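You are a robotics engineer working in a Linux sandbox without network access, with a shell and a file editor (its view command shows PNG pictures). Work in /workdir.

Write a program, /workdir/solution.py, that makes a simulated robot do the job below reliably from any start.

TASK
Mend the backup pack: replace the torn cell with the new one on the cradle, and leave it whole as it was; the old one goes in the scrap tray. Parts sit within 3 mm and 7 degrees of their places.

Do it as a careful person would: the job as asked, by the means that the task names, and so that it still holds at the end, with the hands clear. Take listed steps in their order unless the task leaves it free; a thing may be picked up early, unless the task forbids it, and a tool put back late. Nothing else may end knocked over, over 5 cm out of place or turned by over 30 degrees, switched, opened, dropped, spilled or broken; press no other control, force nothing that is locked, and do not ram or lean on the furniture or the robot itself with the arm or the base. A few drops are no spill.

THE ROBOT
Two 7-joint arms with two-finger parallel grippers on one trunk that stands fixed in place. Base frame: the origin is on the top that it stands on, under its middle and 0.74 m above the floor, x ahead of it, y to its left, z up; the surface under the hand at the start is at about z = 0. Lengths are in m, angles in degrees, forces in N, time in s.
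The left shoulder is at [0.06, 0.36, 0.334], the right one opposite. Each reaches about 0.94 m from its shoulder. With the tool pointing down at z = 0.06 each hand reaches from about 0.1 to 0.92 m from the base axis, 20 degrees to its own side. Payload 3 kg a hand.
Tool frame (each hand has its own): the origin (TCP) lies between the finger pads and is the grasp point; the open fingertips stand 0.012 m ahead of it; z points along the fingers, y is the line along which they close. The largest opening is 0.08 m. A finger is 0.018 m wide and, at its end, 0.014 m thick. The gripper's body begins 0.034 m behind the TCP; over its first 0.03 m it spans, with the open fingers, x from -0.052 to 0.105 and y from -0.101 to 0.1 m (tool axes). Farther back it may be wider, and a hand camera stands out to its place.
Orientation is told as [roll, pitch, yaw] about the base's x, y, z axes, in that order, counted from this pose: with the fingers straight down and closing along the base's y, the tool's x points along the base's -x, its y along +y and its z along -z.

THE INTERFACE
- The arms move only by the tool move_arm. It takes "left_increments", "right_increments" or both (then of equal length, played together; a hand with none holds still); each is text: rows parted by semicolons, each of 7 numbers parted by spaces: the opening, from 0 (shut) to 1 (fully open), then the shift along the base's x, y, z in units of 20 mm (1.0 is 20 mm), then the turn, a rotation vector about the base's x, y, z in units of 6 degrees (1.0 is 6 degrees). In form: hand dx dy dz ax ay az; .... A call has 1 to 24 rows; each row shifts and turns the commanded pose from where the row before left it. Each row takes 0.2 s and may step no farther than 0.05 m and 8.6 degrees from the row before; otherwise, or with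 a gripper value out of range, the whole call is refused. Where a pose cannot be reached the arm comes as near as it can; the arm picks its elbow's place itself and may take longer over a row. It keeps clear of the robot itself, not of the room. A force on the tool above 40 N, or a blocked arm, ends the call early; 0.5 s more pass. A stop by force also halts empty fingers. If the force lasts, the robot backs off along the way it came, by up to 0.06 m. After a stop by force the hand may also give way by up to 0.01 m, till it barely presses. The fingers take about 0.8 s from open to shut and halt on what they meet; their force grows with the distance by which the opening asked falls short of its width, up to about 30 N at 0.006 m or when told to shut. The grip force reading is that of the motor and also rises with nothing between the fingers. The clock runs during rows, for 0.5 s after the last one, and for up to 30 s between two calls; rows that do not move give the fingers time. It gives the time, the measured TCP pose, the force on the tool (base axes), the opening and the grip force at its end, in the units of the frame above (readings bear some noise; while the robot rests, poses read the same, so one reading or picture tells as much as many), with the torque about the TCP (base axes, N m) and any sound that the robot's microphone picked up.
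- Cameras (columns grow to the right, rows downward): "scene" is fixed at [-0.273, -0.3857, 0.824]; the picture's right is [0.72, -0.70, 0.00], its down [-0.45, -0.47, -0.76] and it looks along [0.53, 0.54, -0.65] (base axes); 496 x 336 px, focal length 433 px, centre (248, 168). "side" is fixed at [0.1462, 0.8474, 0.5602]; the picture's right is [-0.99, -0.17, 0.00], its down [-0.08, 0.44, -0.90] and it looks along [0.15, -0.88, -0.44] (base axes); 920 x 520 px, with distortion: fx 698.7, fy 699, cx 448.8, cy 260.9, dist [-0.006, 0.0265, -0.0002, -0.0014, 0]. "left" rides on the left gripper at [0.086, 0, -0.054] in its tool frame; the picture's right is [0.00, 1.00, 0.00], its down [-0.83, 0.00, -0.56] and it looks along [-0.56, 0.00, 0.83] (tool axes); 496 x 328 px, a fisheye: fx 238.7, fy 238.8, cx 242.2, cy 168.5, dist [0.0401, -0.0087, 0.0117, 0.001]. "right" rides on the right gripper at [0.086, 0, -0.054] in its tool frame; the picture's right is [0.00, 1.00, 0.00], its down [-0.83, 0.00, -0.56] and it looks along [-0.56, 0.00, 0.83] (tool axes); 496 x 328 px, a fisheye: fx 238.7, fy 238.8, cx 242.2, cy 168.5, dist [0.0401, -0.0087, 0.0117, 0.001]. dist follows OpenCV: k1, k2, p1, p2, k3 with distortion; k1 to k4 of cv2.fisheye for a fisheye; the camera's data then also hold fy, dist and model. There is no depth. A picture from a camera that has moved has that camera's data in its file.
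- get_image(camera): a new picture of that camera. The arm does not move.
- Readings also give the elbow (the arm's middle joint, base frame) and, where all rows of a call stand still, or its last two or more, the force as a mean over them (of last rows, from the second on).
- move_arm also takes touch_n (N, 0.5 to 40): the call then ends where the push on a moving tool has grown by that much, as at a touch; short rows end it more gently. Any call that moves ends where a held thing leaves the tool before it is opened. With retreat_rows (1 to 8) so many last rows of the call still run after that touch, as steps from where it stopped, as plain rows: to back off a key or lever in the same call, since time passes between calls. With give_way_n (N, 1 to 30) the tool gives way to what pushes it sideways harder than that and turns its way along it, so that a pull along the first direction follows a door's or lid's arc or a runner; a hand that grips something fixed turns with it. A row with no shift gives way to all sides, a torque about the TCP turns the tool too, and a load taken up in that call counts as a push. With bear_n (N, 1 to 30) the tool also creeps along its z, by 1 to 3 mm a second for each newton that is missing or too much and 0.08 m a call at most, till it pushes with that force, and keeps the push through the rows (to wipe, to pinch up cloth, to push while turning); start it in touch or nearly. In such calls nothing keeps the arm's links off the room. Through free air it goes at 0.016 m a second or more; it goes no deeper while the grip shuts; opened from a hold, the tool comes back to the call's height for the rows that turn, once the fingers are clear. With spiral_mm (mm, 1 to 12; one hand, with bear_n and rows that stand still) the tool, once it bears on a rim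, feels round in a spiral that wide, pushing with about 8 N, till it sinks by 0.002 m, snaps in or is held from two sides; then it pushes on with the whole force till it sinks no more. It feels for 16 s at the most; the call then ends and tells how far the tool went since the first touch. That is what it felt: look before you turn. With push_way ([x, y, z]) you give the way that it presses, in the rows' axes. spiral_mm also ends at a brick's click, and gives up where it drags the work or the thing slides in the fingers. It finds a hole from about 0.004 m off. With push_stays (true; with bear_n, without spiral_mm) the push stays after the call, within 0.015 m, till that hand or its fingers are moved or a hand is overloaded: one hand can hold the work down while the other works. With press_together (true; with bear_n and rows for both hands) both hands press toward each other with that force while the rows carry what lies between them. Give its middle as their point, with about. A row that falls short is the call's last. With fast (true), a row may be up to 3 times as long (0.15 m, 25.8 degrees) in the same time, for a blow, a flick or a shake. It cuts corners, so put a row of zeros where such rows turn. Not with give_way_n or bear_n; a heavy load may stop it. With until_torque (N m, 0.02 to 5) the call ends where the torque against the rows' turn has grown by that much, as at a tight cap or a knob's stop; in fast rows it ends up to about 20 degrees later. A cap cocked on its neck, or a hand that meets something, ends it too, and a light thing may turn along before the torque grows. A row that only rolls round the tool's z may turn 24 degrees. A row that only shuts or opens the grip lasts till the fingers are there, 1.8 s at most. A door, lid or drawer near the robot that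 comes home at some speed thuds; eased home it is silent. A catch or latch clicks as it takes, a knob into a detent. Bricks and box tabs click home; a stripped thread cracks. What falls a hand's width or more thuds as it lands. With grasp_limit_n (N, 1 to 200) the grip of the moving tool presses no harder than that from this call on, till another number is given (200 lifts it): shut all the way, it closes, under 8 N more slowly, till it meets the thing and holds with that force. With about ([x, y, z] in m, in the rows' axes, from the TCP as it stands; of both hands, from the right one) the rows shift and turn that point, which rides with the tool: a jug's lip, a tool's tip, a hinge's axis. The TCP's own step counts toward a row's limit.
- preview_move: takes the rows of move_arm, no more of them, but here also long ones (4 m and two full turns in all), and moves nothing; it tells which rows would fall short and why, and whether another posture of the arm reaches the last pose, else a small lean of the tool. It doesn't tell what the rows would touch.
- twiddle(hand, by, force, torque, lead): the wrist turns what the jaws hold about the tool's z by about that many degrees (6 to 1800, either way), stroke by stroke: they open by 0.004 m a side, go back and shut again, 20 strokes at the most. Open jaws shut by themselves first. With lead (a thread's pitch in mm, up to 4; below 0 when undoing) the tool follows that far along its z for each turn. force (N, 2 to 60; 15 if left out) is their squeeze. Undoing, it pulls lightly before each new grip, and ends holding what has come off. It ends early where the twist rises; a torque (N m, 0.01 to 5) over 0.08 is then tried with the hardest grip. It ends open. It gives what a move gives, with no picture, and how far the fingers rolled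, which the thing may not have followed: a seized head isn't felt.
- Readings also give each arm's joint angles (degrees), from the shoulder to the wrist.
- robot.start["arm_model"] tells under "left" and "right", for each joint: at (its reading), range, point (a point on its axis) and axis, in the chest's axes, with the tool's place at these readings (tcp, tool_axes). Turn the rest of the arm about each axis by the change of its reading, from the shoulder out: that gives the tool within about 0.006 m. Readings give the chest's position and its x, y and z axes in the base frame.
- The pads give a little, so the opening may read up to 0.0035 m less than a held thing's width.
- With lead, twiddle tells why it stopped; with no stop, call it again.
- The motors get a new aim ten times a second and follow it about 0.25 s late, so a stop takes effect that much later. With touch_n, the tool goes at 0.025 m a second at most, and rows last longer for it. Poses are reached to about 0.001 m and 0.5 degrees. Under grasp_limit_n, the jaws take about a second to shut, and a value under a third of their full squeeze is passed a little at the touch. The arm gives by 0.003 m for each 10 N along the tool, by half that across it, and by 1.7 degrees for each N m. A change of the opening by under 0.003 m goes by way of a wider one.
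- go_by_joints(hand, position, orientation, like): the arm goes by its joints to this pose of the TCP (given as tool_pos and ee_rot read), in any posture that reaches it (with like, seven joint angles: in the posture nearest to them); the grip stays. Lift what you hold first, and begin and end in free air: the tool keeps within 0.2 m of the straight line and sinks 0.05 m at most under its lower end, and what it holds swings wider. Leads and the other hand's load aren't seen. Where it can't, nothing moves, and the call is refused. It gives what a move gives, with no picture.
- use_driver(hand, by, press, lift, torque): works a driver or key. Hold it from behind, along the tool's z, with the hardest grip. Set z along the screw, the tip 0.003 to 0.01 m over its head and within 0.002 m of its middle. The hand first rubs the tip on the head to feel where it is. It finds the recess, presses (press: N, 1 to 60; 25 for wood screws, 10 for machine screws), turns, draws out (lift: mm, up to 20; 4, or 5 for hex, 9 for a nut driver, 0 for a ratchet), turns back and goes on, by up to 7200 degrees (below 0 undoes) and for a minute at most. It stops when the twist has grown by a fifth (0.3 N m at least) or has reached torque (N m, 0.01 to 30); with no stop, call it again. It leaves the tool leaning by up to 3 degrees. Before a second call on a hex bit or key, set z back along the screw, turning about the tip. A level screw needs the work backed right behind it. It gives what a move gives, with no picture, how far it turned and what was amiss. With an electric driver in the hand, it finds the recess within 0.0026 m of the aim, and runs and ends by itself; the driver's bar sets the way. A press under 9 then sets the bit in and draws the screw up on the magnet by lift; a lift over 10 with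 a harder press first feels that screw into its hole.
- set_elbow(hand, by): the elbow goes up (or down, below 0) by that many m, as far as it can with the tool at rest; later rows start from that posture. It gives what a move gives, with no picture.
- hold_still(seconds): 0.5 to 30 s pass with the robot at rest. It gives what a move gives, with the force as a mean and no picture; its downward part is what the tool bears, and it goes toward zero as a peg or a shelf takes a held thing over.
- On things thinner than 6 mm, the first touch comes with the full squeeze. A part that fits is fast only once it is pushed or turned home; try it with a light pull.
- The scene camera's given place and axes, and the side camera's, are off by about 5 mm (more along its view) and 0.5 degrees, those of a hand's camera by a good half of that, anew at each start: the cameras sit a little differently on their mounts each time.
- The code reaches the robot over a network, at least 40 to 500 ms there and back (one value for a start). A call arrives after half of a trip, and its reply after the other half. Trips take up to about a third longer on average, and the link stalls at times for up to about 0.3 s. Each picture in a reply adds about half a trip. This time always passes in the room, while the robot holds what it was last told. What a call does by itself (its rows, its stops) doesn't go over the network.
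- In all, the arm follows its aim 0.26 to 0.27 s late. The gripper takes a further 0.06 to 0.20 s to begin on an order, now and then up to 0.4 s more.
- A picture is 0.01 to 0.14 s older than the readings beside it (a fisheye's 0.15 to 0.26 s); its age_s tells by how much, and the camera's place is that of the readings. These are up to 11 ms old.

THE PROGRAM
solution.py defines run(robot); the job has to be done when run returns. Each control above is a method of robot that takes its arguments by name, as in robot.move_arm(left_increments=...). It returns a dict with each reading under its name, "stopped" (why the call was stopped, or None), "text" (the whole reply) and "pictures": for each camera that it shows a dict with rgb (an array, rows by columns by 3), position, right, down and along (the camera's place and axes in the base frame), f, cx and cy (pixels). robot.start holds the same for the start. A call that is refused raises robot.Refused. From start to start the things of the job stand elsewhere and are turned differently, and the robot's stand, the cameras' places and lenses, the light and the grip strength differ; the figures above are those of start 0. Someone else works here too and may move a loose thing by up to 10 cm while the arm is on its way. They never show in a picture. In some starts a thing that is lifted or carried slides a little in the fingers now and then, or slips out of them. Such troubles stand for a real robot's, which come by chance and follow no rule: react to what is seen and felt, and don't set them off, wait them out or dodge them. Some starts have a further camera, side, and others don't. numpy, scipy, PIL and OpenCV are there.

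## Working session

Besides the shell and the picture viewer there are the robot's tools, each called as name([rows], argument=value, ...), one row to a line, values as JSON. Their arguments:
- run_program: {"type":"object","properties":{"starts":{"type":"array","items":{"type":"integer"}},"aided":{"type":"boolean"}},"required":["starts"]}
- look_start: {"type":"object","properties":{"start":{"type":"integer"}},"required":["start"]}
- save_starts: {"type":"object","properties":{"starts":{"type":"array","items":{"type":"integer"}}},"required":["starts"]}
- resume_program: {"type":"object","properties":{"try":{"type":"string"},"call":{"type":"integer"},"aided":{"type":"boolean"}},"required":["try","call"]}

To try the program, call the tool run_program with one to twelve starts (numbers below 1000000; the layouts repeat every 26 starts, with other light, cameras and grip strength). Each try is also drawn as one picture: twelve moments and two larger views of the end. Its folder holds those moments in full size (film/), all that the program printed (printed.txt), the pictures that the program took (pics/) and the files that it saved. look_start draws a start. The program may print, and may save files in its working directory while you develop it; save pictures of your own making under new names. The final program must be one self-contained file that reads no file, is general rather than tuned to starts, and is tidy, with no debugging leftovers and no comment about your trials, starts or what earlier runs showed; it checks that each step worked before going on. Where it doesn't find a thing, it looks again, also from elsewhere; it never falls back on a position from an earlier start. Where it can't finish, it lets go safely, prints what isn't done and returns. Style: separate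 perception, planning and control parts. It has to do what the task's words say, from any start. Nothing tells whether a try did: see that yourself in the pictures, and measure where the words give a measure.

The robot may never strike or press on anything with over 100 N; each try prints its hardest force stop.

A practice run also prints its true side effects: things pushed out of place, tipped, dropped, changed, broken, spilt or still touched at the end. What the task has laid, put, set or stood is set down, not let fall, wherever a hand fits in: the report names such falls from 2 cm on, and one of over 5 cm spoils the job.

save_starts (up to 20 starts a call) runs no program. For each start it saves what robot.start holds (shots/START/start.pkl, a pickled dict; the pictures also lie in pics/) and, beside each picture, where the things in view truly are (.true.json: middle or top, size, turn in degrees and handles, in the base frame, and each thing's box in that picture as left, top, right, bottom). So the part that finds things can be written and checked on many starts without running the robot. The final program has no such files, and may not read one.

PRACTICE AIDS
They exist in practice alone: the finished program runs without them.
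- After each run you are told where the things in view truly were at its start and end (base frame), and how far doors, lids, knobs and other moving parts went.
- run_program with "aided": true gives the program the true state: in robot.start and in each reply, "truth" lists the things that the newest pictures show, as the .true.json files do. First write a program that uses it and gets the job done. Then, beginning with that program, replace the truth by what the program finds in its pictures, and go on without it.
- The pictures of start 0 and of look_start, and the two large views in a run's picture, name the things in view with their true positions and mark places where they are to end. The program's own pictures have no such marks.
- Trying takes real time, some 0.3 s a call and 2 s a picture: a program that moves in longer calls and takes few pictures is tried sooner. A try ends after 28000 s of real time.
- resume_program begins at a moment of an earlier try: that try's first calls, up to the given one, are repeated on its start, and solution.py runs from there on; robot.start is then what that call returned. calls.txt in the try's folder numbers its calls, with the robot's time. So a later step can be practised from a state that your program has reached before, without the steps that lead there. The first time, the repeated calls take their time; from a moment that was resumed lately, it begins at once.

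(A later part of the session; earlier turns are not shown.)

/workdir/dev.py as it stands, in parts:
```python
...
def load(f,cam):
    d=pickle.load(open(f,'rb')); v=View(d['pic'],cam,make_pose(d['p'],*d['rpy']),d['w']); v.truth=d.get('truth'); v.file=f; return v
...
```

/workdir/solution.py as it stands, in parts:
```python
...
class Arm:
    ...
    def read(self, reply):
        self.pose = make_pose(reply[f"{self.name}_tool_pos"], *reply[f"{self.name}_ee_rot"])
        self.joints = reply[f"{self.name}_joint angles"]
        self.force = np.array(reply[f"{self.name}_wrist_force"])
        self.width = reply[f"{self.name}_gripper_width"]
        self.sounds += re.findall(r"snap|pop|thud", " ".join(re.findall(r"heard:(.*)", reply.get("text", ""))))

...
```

```bash
cd /workdir && cat src/a_geometry.py | head -60; cat src/c_vision.py src/d_search.py
```

```text
"""Mends the backup pack: swaps its torn cell for the new one and closes it again.

The file has five parts: geometry, perception, planning, control and the task itself.
Lengths are in m, angles in degrees, forces in N. A pose is a 4 x 4 matrix in the base frame.
A part's frame has x along its length and z up. A hand's frame lies at the TCP and, with the
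fingers straight down, has z up, y along the closing line and the camera on its -x side.
"""
import itertools
import re
from contextlib import suppress
from dataclasses import dataclass, replace
from functools import partial

import cv2
import numpy as np
from scipy import ndimage
from scipy.optimize import least_squares
from scipy.spatial.transform import Rotation


# ======================================================================================
# Geometry
# ======================================================================================

def make_pose(position=(0, 0, 0), roll=0.0, pitch=0.0, yaw=0.0):
    pose = np.eye(4)
    pose[:3, :3] = Rotation.from_euler("xyz", [roll, pitch, yaw], degrees=True).as_matrix()
    pose[:3, 3] = position
    return pose


HALF_TURN = make_pose(yaw=180)


def nudge(step):
    """The pose of a small step: a shift in mm, then a rotation vector in degrees."""
    pose = np.eye(4)
    pose[:3, :3] = cv2.Rodrigues(np.radians(np.asarray(step[3:], float)))[0]
    pose[:3, 3] = np.asarray(step[:3]) / 1000
    return pose


def inverse(pose):
    result = np.eye(4)
    result[:3, :3] = pose[:3, :3].T
    result[:3, 3] = -pose[:3, :3].T @ pose[:3, 3]
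    return result


def transform(pose, points):
    return np.asarray(points, float) @ pose[:3, :3].T + pose[:3, 3]


def shifted(pose, shift):
    result = pose.copy()
    result[:3, 3] += shift
    return result


def raised(pose, by):


# ======================================================================================
# Perception: pictures and outlines
# ======================================================================================

COLOURS = {  # hue, saturation and value, once the lid's top counts as white
    "white": ((0, 360), (0.0, 0.2), (0.5, 9.0)),
    "black": ((0, 360), (0.0, 0.5), (0.0, 0.56)),
    "grey": ((0, 360), (0.0, 0.25), (0.2, 9.0)),
    "green": ((95, 170), (0.17, 1.0), (0.14, 9.0)),
    "yellow": ((35, 72), (0.35, 1.0), (0.25, 9.0)),
    "red": ((-35, 20), (0.4, 1.0), (0.2, 9.0)),
    "blue": ((207, 240), (0.33, 1.0), (0.22, 9.0)),
    "mat": ((188, 207), (0.24, 1.0), (0.25, 9.0)),
}

TONES = {  # what falls on the way out of a thing of that colour, and by how much at least
    "white": (lambda r, g, b: np.minimum(r, b), 0.07),
    "black": (lambda r, g, b: -np.maximum(r, b), 0.08),
    "green": (lambda r, g, b: g - np.maximum(r, b), 0.03),
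    "yellow": (lambda r, g, b: np.minimum(r, g) - 0.8 * b, 0.06),
    "red": (lambda r, g, b: r - g, 0.10),
    "blue": (lambda r, g, b: b - 0.95 * g, 0.04),
}


@dataclass
class Camera:
    """What has been learnt of a hand's camera: its pose in the hand's frame, and its colour cast."""
    mount: np.ndarray = None
    white: np.ndarray = None


class View:
    """One picture of a hand's fisheye camera."""

    def __init__(self, picture, camera, hand, opening):
        self.raw = picture["rgb"].astype(np.float32)
        self.camera, self.hand, self.opening = camera, hand, opening
        self.focal = np.array([picture["f"], picture["fy"]])
        self.centre = np.array([picture["cx"], picture["cy"]])
        self.lens = np.append(np.asarray(picture["dist"])[::-1], 1.0)
        if camera.mount is None:
            given = make_pose(picture["position"])
            axes = np.column_stack([picture["right"], picture["down"], picture["along"]])
            given[:3, :3] = Rotation.from_matrix(axes).as_matrix()
            camera.mount = inverse(hand) @ given
        self.balance()

    def balance(self):
        white = self.camera.white
        if white is None:
            paleness = self.raw.min(2)
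            white = np.median(self.raw[paleness >= np.percentile(paleness, 80)], 0)
        self.rgb = self.raw / white.astype(np.float32)
        self.hsv = cv2.cvtColor(cv2.GaussianBlur(self.rgb, (0, 0), 0.7), cv2.COLOR_RGB2HSV)
        self.masks = {}

    @property
    def pose(self):
        return self.hand @ self.camera.mount

    @property
    def eye(self):
        return self.pose[:3, 3]

    def mask(self, colour):
        """1 where the picture has the colour, or one of several parted by spaces."""
        if colour not in self.masks:
            hue, saturation, value = np.moveaxis(self.hsv, 2, 0)
            found = np.zeros(hue.shape, bool)
            for (h0, h1), (s0, s1), (v0, v1) in (COLOURS[name] for name in colour.split()):
                found |= (((hue - h0) % 360 <= h1 - h0) & (s0 <= saturation) & (saturation <= s1)
                          & (v0 <= value) & (value <= v1))
            self.masks[colour] = found.astype(np.float32)
        return self.masks[colour]

    def project(self, points, mount_step=None):
        pose = self.pose if mount_step is None else self.pose @ mount_step
        local = transform(inverse(pose), points)
        across = np.maximum(np.hypot(local[..., 0], local[..., 1]), 1e-9)
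        angle = np.arctan2(across, local[..., 2])
        scale = angle * np.polyval(self.lens, angle ** 2) / across
        return local[..., :2] * scale[..., None] * self.focal + self.centre

    def in_picture(self, points):
        pixels = self.project(points)
        framed = np.all((pixels > 3) & (pixels < np.array(self.raw.shape[1::-1]) - 4), -1)
        return framed & (np.linalg.norm((pixels - self.centre) / self.focal, axis=-1) < 1.1)

    def in_line_with(self, thing, points):
        """Whether each point falls where the picture has the thing."""
        back = inverse(thing.pose)
        return thing.bounds.hides(transform(back, self.eye), transform(back, 2 * points - self.eye))

    def shows(self, points):
        """Whether each point is in the picture and not behind a finger."""
        shown = self.in_picture(points)
        to_hand = inverse(self.hand)
        eye, local = transform(to_hand, self.eye), transform(to_hand, points)
        for box in finger_boxes(self.opening):
            shown &= ~box.hides(eye, local, margin=0.002)
        return shown


def sample(image, pixels):
    """The image's values at the pixels, which may have any shape (..., 2)."""
    table = np.asarray(pixels, np.float32)
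    table = table.reshape(-1, table.shape[-2] if table.ndim > 2 else 1, 2)
    values = cv2.remap(image, table, None, cv2.INTER_LINEAR, borderMode=cv2.BORDER_REPLICATE)
    return values.reshape(np.shape(pixels)[:-1] + image.shape[2:])


@dataclass
class Edges:
    """Points of a thing's outline, and where one picture has the edges that go with them."""
    view: View
    points: np.ndarray
    pixels: np.ndarray
    normals: np.ndarray
    sought: int

    def misses(self, pose, mount_step=None):
        pixels = self.view.project(transform(pose, self.points), mount_step)
        return np.sum((pixels - self.pixels) * self.normals, -1)


def find_edges(view, solid, others, pose, reach):
    """Seeks the solid's outline within so many pixels of where the pose puts it."""
    eye = transform(inverse(pose), view.eye)
    points, ways, inward = solid.outline(eye)
    shown = view.shows(transform(pose, points))
    for other in others:
        shown &= ~other.hides(eye, points, margin=-0.0004)
    points, ways, inward = points[shown], ways[shown], inward[shown]
    if not len(points):
        return Edges(view, points, np.zeros((0, 2)), np.zeros((0, 2)), 0)
    pixels = view.project(transform(pose, points))
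    normals = unit(view.project(transform(pose, points + 0.0005 * ways)) - pixels)[:, ::-1] * (1, -1)
    inward = view.project(transform(pose, points + 0.0005 * inward)) - pixels
    normals *= -np.sign(np.sum(normals * inward, -1, keepdims=True))

    def across(image, offsets):
        return sample(image, pixels[:, None] + offsets[..., None] * normals[:, None])

    offsets = np.arange(-reach - 2.5, reach + 2.6, 0.5)
    tone, least = TONES[solid.colour]
    tones = tone(*np.moveaxis(across(view.rgb, offsets), 2, 0))
    falls = ndimage.correlate1d(tones, -np.sign(np.arange(-4, 5)) / 4, axis=1) / least
    peaks = (falls > 1) & (falls >= ndimage.maximum_filter1d(falls, 5, axis=1))
    merit = np.where(peaks, np.minimum(falls / 3, 1) - 0.3 * np.abs(offsets) / reach, 0)[:, 5:-5]
    found, offset = merit.max(1) > 0, offsets[5:-5][merit.argmax(1)]
    for _ in range(2):  # the edge lies where the colour is half way from inside to outside
        colours = across(view.rgb, offset[:, None] + np.arange(-2.75, 2.8, 0.5))
        inside, outside = colours[:, :2].mean(1, keepdims=True), colours[:, -2:].mean(1, keepdims=True)
        step = inside - outside
        share = np.sum((colours[:, 2:-2] - outside) * step, -1) / np.maximum(np.sum(step * step, -1), 1e-6)
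        offset = offset - 2 + 0.5 * np.clip(share, 0, 1).sum(1)
    pixels = pixels + offset[:, None] * normals
    return Edges(view, points[found], pixels[found], normals[found], len(points))


def all_edges(views, solids, pose, reach):
    return [find_edges(view, solid, [other for other in solids if other is not solid], pose, reach)
            for view in views for solid in solids if solid.colour]


@dataclass
class Fit:
    pose: np.ndarray
    share: float    # of the outline in view that was found where the pose puts it
    count: float    # points found there


def fit_outline(views, solids, guess, slack, reaches=(14, 8, 4, 2), mount_slack=(0,) * 6):
    """Moves the guessed pose till the outline meets the pictures' edges.

    slack tells how far the guess may be off along and about its axes, in mm and degrees.
    With mount_slack the camera's place on its mount is corrected as well.
    """
    slack = np.append(slack, mount_slack).astype(float)
    free = slack > 0
    camera = views[0].camera
    mount, pose, step = camera.mount, guess, np.zeros(12)
    for reach in reaches:
        edges = [e for e in all_edges(views, solids, pose, reach) if len(e.points)]
        if not edges:
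            return Fit(guess, 0.0, 0)
        back, scale = inverse(camera.mount) @ mount, max(0.4, reach / 5)

        def residuals(values):
            step[free] = values
            moved, mount_step = guess @ nudge(step[:6]), back @ nudge(step[6:])
            misses = np.concatenate([e.misses(moved, mount_step) for e in edges])
            return np.append(scale * np.sign(misses) * np.sqrt(np.log1p((misses / scale) ** 2)), values / slack[free])

        step[free] = least_squares(residuals, step[free], method="lm", ftol=1e-4, max_nfev=150).x
        pose, camera.mount = guess @ nudge(step[:6]), mount @ nudge(step[6:])
    edges = all_edges(views, solids, pose, 2)
    count = sum(float(np.sum(np.exp(-(e.misses(pose) / 1.5) ** 2))) for e in edges)
    return Fit(pose, count / max(1, sum(e.sought for e in edges)), count)


# ======================================================================================
# Perception: finding things
# ======================================================================================

class BenchMap:
    """The pictures' colours laid out on level planes over a part of the bench, leaving out the taken things."""

    def __init__(self, views, low, high, step, taken=()):
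        self.views, self.low, self.step, self.taken = views, np.asarray(low, float), step, taken
        self.grid = np.stack(np.meshgrid(*(np.arange(a, b, step) for a, b in zip(low, high)), indexing="ij"), -1)
        self.layers = {}

    def layer(self, colour, z):
        """How far each place at that height has the colour, from -1 to 1; 0 where none shows it."""
        z = round(z / self.step) * self.step
        if (colour, z) not in self.layers:
            points = np.dstack([self.grid, np.full(self.grid.shape[:2], z)])
            votes = voters = 0
            for view in self.views:
                coloured, shown = sample(view.mask(colour), view.project(points)), view.in_picture(points)
                for other in self.taken:
                    coloured[view.in_line_with(other, points)] = 0
                votes, voters = votes + (2 * coloured - 1) * shown, voters + shown
            self.layers[colour, z] = votes / np.maximum(1, voters)
        return self.layers[colour, z]

    def score(self, probes, pose):
        """For each place of a thing turned like the pose: how well its probes meet their colours."""
        rows, columns = self.grid.shape[:2]
        total = np.zeros((rows, columns))
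        for colour, points, weight in probes:
            for point in transform(pose, points):
                i, j = np.round(point[:2] / self.step).astype(int)
                if abs(i) < rows and abs(j) < columns:
                    total[max(0, -i):rows - max(0, i), max(0, -j):columns - max(0, j)] += (
                        self.layer(colour, point[2])[max(0, i):rows + min(0, i), max(0, j):columns + min(0, j)]
                        * (weight / len(points)))
        return total


def rim_points(solid, outward):
    """Points round a solid's top face, so far outside its edge."""
    half = np.maximum(solid.half[:2] + outward, 0)
    ring = [(x, y) for x in np.linspace(-1, 1, 7) for y in np.linspace(-1, 1, 5) if max(abs(x), abs(y)) == 1]
    top = solid.half[2] * (0.5 if isinstance(solid, Rod) else 1.0)
    return np.c_[np.array(ring) * half, np.full(len(ring), top)] + solid.centre


def face_of(solid, pose, view):
    """Points on the face that a solid at that pose turns to the camera."""
    return transform(pose, solid.face(transform(inverse(pose), view.eye)))


def colour_share(views, colour, points):
    """The share of the points in view that have the colour; 0 if none is in view."""
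    values = np.concatenate([sample(view.mask(colour), view.project(points))[view.shows(points)] for view in views])
    return float(values.mean()) if len(values) else 0.0


def likeness(views, thing, pose):
    """How well the thing's colours show where the pose puts them, and not round it; 0 to 1."""
    body, *marks = [colour_share(views, solid.colour, face_of(solid, pose, views[-1]))
                    for solid in thing.solids if solid.colour]
    around = colour_share(views, thing.body.colour, transform(pose, rim_points(thing.body, 0.007)))
    return min(1.0, body / 0.4) * min(1.0, 0.5 + min(marks, default=1.0)) * min(1.0, 1.4 - around)


def is_mistaken(views, thing, pose, others):
    """Whether, in one of the pictures, the pose puts the thing just where one of the others shows."""
    return any(view.in_line_with(other, face_of(thing.body, pose, view)).mean() > 0.7
               for view in views for other in others)


def lies_on_side(view, thing):
    """Whether the thing's top is plain where the nearer of its holes should be."""
    if not thing.hole_x:
        return False
    end = np.sign(transform(inverse(thing.pose), view.eye)[0])
    points = transform(thing.pose, [(end * (thing.hole_x + x), 0, thing.top) for x in np.linspace(-0.008, 0.002, 11)])
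    brightness = sample(view.hsv, view.project(points))[:, 2]
    return view.shows(points).all() and brightness.min() > 0.75 * brightness.max()


def candidates(views, thing, z, low, high, taken, most=4):
    """Rough poses at which the pictures have a patch of the thing's colour and shape."""
    body = thing.body
    step = float(np.clip(min(body.half[:2]) / 8, 0.004, 0.006))
    inside = [point for point in rim_points(body, -1.5 * step) if all(mark.gap(point) > 0 for mark in thing.solids[1:])]
    probes = [(body.colour, inside, 1.0), (body.colour, rim_points(body, 0.006 + step), -0.8)]
    bench = BenchMap(views, low, high, step, taken)
    yaws = np.arange(-45, 46, 3.0) if thing.rest_pitch else np.arange(0, 180, 5.0)
    scores = np.array([bench.score(probes, make_pose((0, 0, z), 0, thing.rest_pitch, yaw)) for yaw in yaws])
    best, poses = scores.max(0), []
    while len(poses) < most and best.max() > 0.35:
        place = np.unravel_index(best.argmax(), best.shape)
        yaw = yaws[scores[(slice(None), *place)].argmax()]
        poses.append(make_pose((*bench.grid[place], z), 0, thing.rest_pitch, yaw))
        best[np.linalg.norm(bench.grid - bench.grid[place], axis=-1) < 0.6 * body.half[0]] = -9
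    return poses


LYING = (8, 8, 0, 0, 0, 5)       # slack of a thing that lies level at a known height
ANYHOW = (8, 8, 8, 10, 10, 5)
SEATED = (3, 3, 1, 1, 3, 3)
HELD = (4, 0.5, 2, 0.5, 5, 0.7)  # the pads let it slide and turn only in their plane


def best_fit(views, thing, guesses, slack, reaches=(8, 4, 2), taken=()):
    """The pose that suits the pictures best, from any of the guesses and not where one of the taken things is."""
    slack = np.multiply(slack, (1, 1, 1, not thing.slim, 1, 1))
    best, best_merit = None, 0.33
    for guess in guesses:
        fit = fit_outline(views, thing.solids, guess, slack, reaches)
        if fit.count >= 25 and fit.share > best_merit and not is_mistaken(views, thing, fit.pose, taken):
            merit = fit.share * likeness(views, thing, fit.pose)
            if merit > best_merit + 0.03:
                best, best_merit = fit.pose, merit
    return best


def either_way(thing, poses):
    return poses + [pose @ HALF_TURN for pose in poses if thing.two_ended]


def search(views, thing, heights, slack=LYING, around=None, taken=(), tilts=((0, 0),)):
    """Seeks a thing near a place, or on the whole bench; None if it isn't there."""
    if not views:
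        return None
    low, high = ((0.0, -0.5), (0.8, 0.6)) if around is None else (around[:2, 3] - 0.25, around[:2, 3] + 0.25)
    guesses = [tilted(thing, pose, *tilt) for z in heights for pose in candidates(views, thing, z, low, high, taken)
               for tilt in tilts]
    pose = best_fit(views, thing, either_way(thing, guesses), slack, taken=taken)
    if pose is not None and not thing.two_ended and thing.pose is not None and pose[:3, 0] @ thing.pose[:3, 0] < 0:
        pose = pose @ HALF_TURN
    return pose


def search_anyhow(views, thing, around, taken):
    """Seeks a thing that may lie askew on top of others."""
    heights = thing.rest_z + np.array([0, 0.008, 0.026, 0.042])
    pose = search(views, thing, heights, ANYHOW, around, taken)
    if pose is None or tilt_of(pose) > 8:
        tilts = [(0, 0), (0, 18), (0, -18)] + [(22, 0), (-22, 0)] * (not thing.slim)
        pose = search(views, thing, heights[1:], ANYHOW, around, taken, tilts)
    return None if pose is None else levelled(thing, pose)


def laid_flat(views, thing, pose, within):
    """The pose fitted anew flat on the bench, if it is within so much of that."""
    if pose[2, 3] > thing.rest_z + within or tilt_of(pose) > 10:
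        return pose
    return fit_outline(views, thing.solids, flat(pose, thing.rest_z), LYING, (6, 4, 2)).pose


def measure_hold(view, thing, expected):
    """The held thing's pose in the hand's frame, or None if the picture doesn't show it."""
    steps = sorted(itertools.product((0, -3, 3, -7, 7), (0, -4), (0, -5, 5, -12, 12)), key=np.linalg.norm)
    guesses = [view.hand @ nudge((x, 0, z, 0, pitch, 0)) @ expected for x, z, pitch in steps]
    slack = np.abs(expected[:3, :3].T) @ np.reshape(HELD, (2, 3)).T
    pose = best_fit([view], thing, guesses, slack.T.ravel(), reaches=(6, 3, 2))
    return None if pose is None else levelled(thing, inverse(view.hand) @ pose)


def learn_white(views, lid):
    """Takes the camera's colour cast from the lid's top."""
    points = transform(lid.pose, rim_points(lid.solids[0], -0.015))
    views[0].camera.white = np.median(np.vstack([sample(v.raw, v.project(points))[v.shows(points)] for v in views]), 0)
    for view in views:
        view.balance()


def calibrate(views, lid):
    """Corrects the camera's mount by views of the closed lid from several sides; gives the lid's pose."""
    fit = fit_outline(views, lid.solids, lid.pose, LYING, (20, 14, 8, 4, 2), mount_slack=(4, 4, 6, 0.5, 0.5, 0.5))
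    return fit.pose if fit.share > 0.55 else None


def find_torn_slot(views, cell, slots):
    """The pose of the slot whose cell shows bare metal, with x to its plus end; None if unclear."""
    _, ring, tear = cell.solids
    bare = [np.mean([colour_share([view], "grey", face_of(tear, slot, view)) for view in views]) for slot in slots]
    second, first = np.sort(bare)[-2:]
    slot = slots[int(np.argmax(bare))]
    marks = np.array([(x, y, 0.008) for x in (ring.centre[0], CONTACT_X) for y in (-0.003, 0, 0.003)])
    plus, minus = (colour_share(views, "red", transform(slot, marks * (end, 1, 1))) for end in (1, -1))
    if first - second < 0.2 or abs(plus - minus) < 0.3:
        return None
    return slot if plus > minus else slot @ HALF_TURN


class FreeMat:
    """How far each place lies from anything that isn't bare mat round the pack."""
    STEP = 0.005

    def __init__(self, views, pack):
        bench = BenchMap(views, (0.0, -0.5), (0.8, 0.7), self.STEP)
        points = np.dstack([bench.grid, np.zeros(bench.grid.shape[:2])])
        bare = np.any([(sample(view.mask("mat"), view.project(points)) > 0.5) & view.shows(points)
                       for view in views], 0)
        patches, _ = ndimage.label(ndimage.binary_opening(ndimage.median_filter(bare, 3), iterations=2))
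        near = np.linalg.norm(bench.grid - pack.pose[:2, 3], axis=-1) < 0.2
        self.low, self.room = bench.low, ndimage.distance_transform_edt(np.isin(patches, patches[near & (patches > 0)]))

    def corners(self):
        """The lowest and the highest x and y of the mat."""
        places = self.low + self.STEP * np.argwhere(self.room)
        return places.min(0), places.max(0)

    def margin(self, points):
        index = np.round((points[..., :2] - self.low) / self.STEP).astype(int)
        index = np.clip(index, 0, np.array(self.room.shape) - 1)
        return self.STEP * self.room[index[..., 0], index[..., 1]]
```

```bash
cd /workdir && cat > inner.py <<'E'
import sys,glob,json,numpy as np
from PIL import Image,ImageDraw
def tcp(f):
    d=json.load(open(f));dn,al=np.array(d['down']),np.array(d['along'])
    return np.array(d['position'])-0.086*(-0.83*dn-0.56*al)+0.054*(-0.56*dn+0.83*al)
def picks(run):
    fs=[f for f in sorted(glob.glob(run+'/pics/*.json')) if '/000_' not in f]
    P=np.array([tcp(f) for f in fs]);c=P[-1]
    near=(np.abs(P[:,:2]-c[:2]).max(1)<0.035)&(P[:,2]<0.15)
    return [fs[i] for i in range(len(fs)-1) if near[i] and not near[i+1]]
runs=sys.argv[2:]
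W,H=400,265
s=Image.new('RGB',(W*4,H*len(runs)))
for r,run in enumerate(runs):
    for k,f in enumerate(picks(run)[-4:]):
        im=Image.open(f[:-4]+'png').resize((W,H),Image.LANCZOS)
        ImageDraw.Draw(im).text((4,4),run[-3:]+' '+f.split('/')[-1][:5],fill='white')
        s.paste(im,(k*W,r*H))
s.save(sys.argv[1])
E
python inner.py v/a.png runs/038_start{268,269,270,271,272}; python inner.py v/b.png runs/038_start{273,274,275,276,277}
```

```text
(no output)
```

View /workdir/v/a.png

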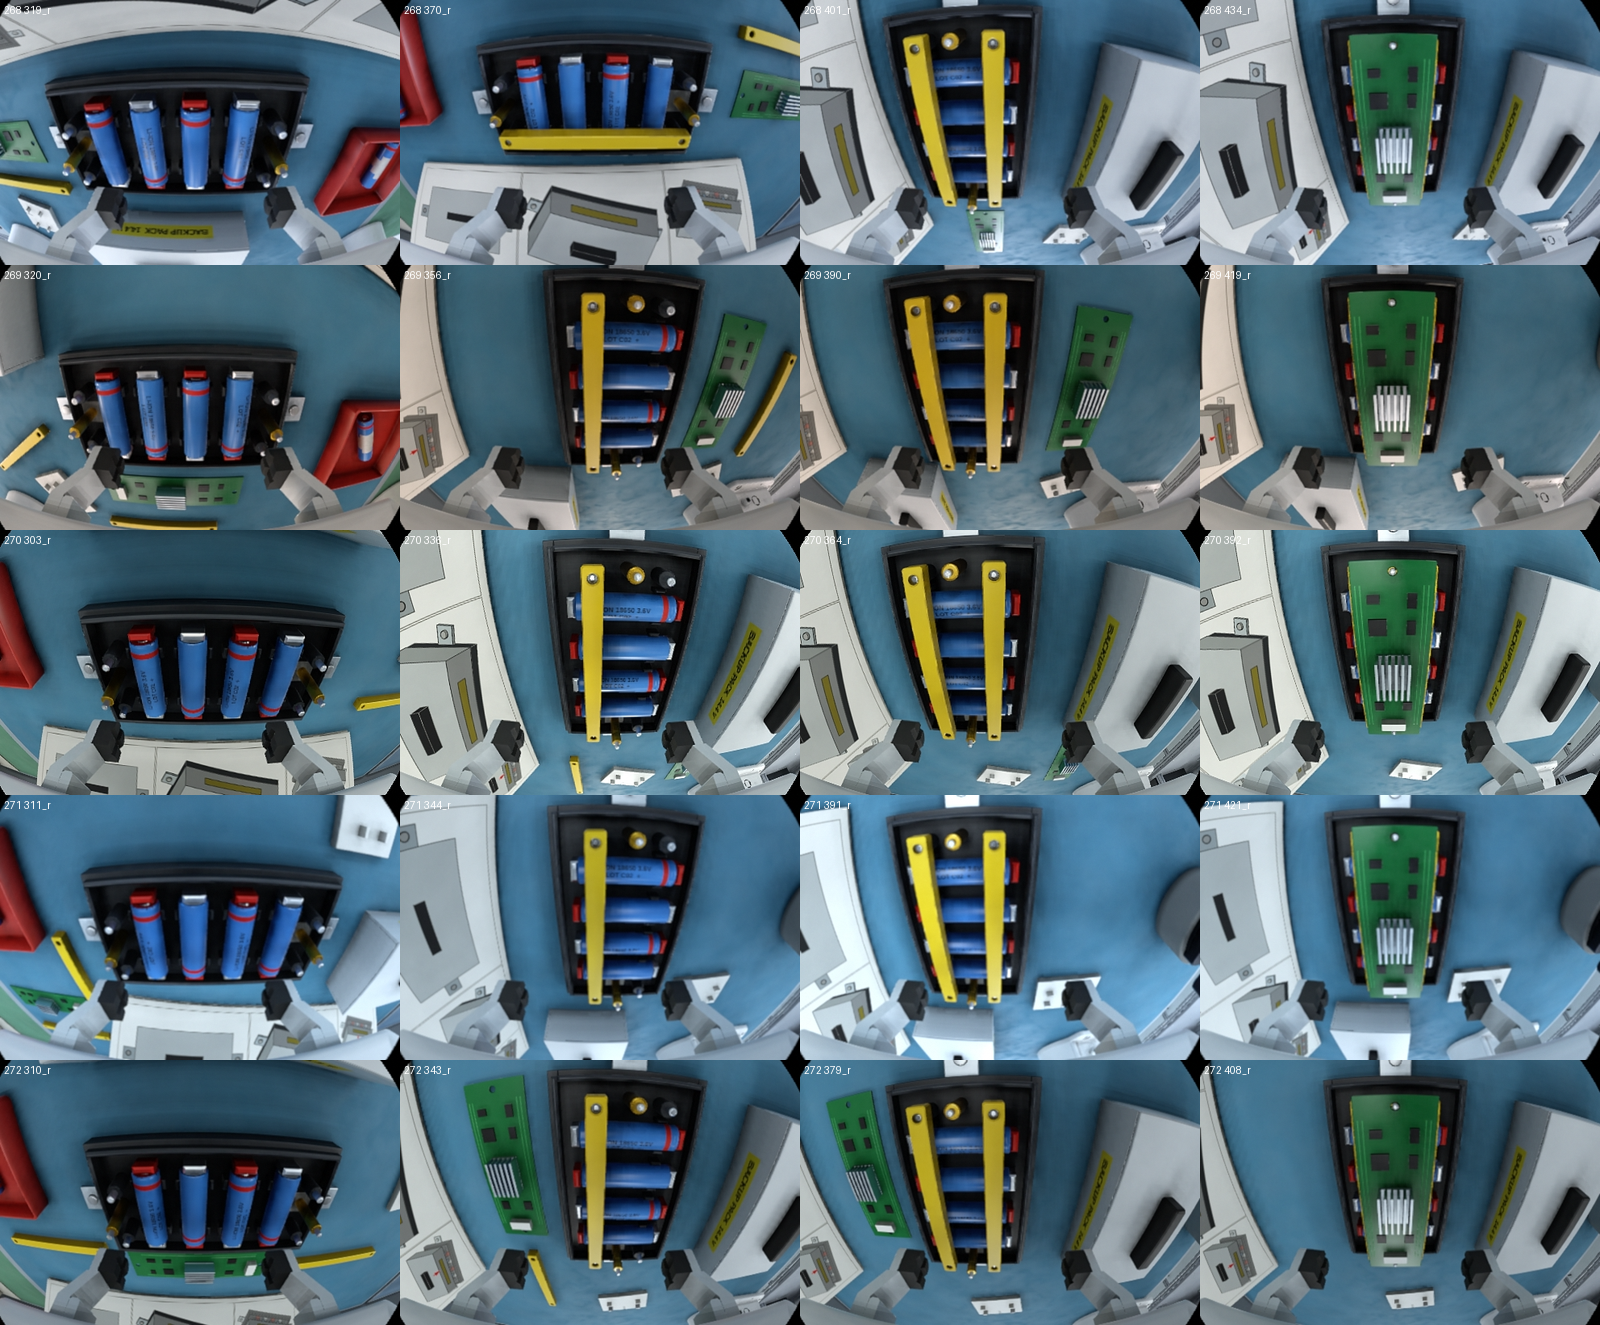

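View /workdir/v/b.png

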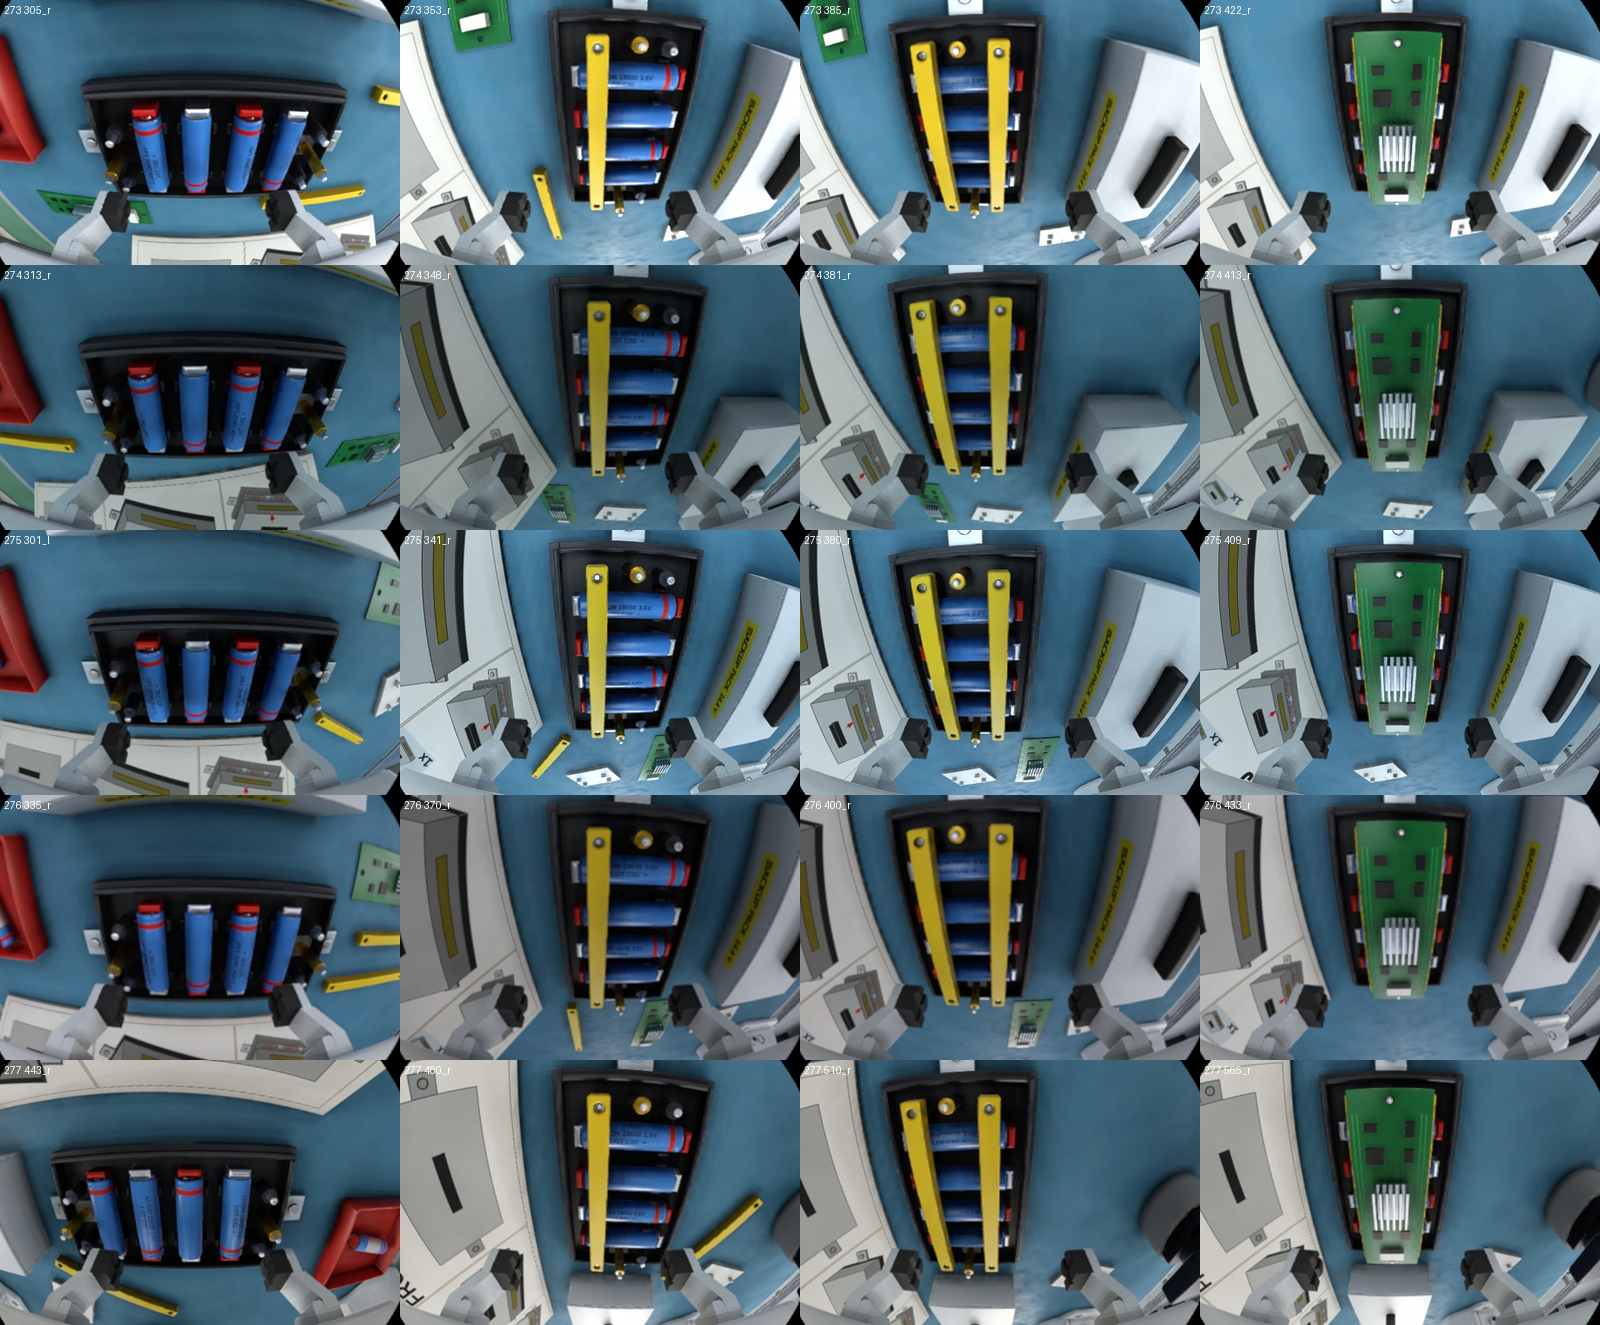

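```bash
cd /workdir && python - <<'E'
import sys,glob
sys.argv=['x','v/c.png','runs/038_start266']
exec(open('inner.py').read())
runs=sorted(glob.glob('runs/037_*'))+['runs/038_start266','runs/038_start267']
W,H=280,185
s=Image.new('RGB',(W*6,H*7))
for r,run in enumerate(runs):
    p=picks(run)[-4:]
    for k,f in enumerate((p[0],p[2],p[3])):
        im=Image.open(f[:-4]+'png').resize((W,H),Image.LANCZOS)
        ImageDraw.Draw(im).text((4,4),run[-3:]+' '+f.split('/')[-1][:5],fill='white')
        s.paste(im,((k+3*(r%2))*W,(r//2)*H))
s.save('v/a.png')
E
cmp solution.py runs/038_start277/solution.py && cmp solution.py runs/037_start256/solution.py && echo same; grep -nE "open\(|pickle|truth|imwrite|\.save\(" solution.py
```

```text
same
```

View /workdir/v/a.png

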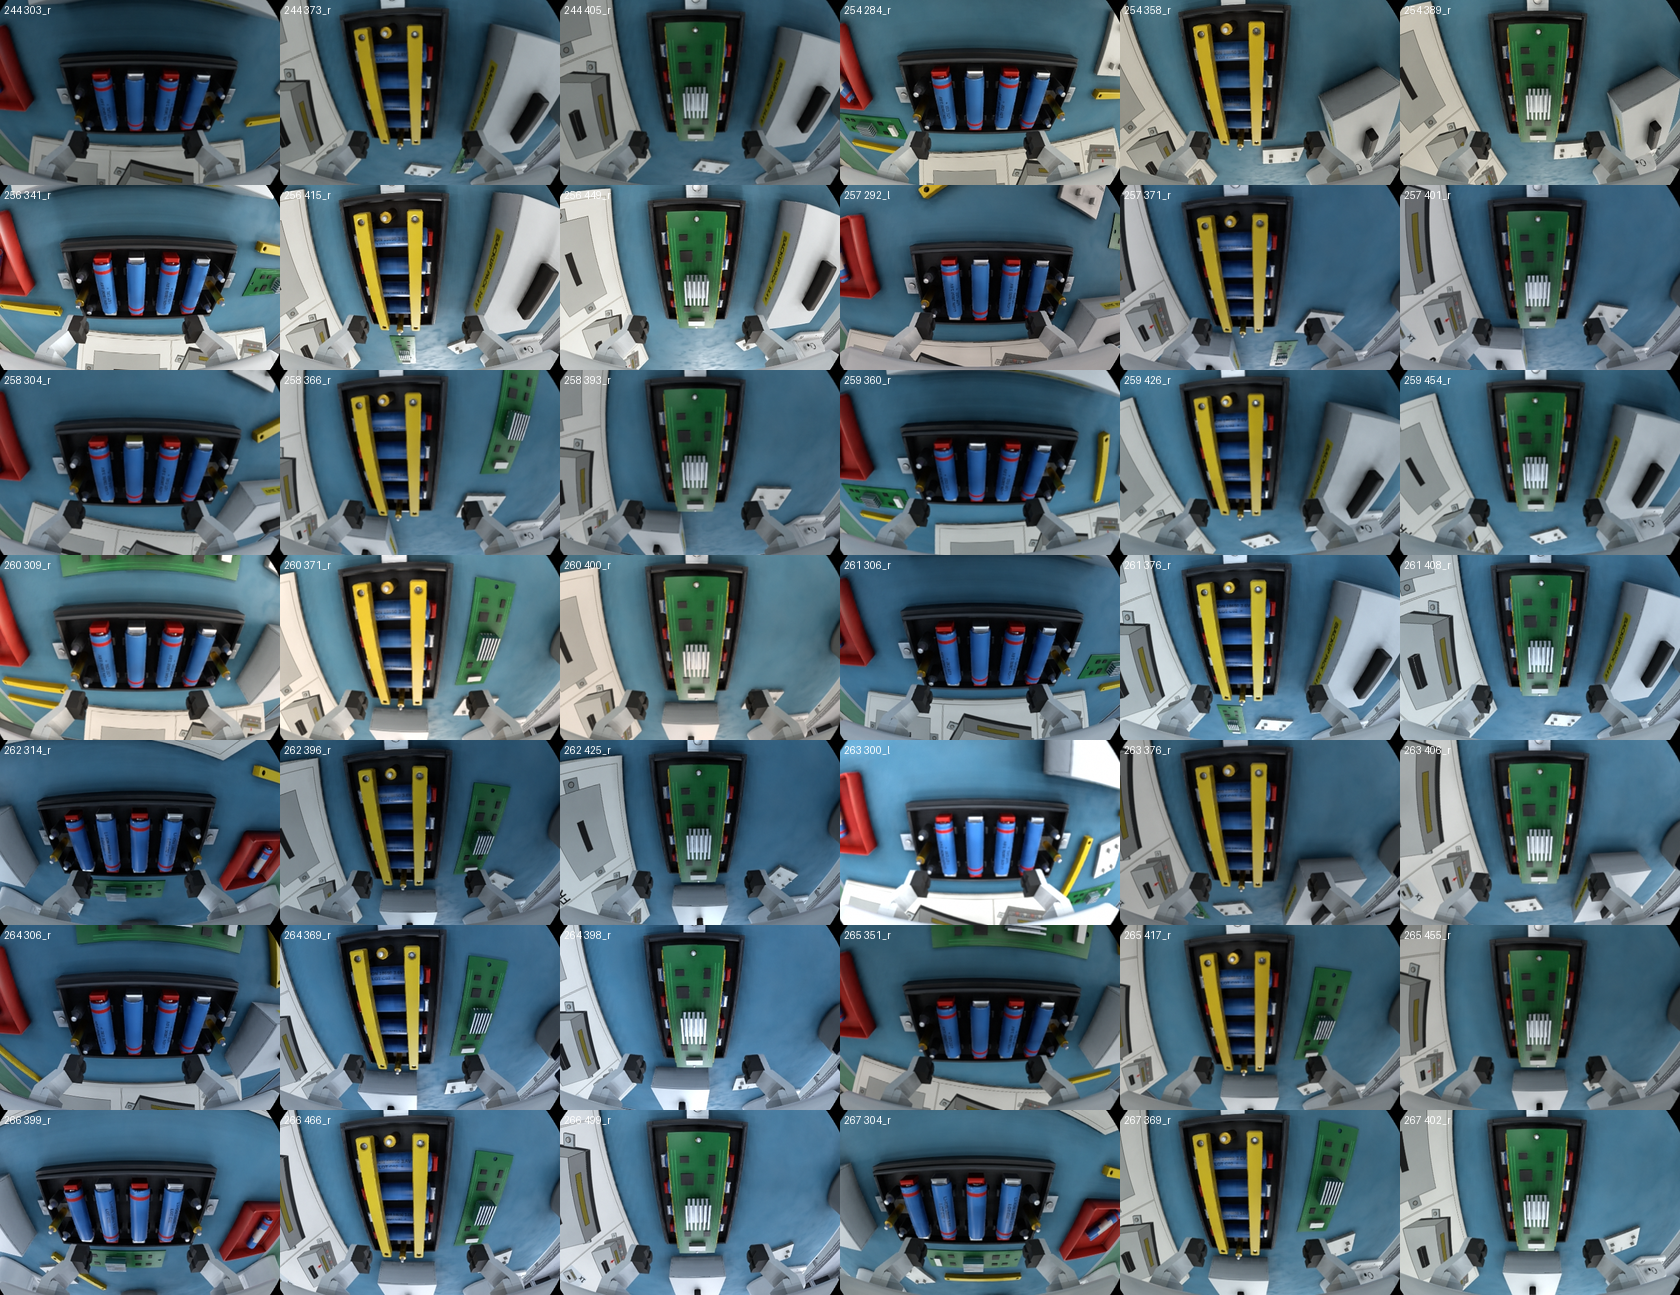

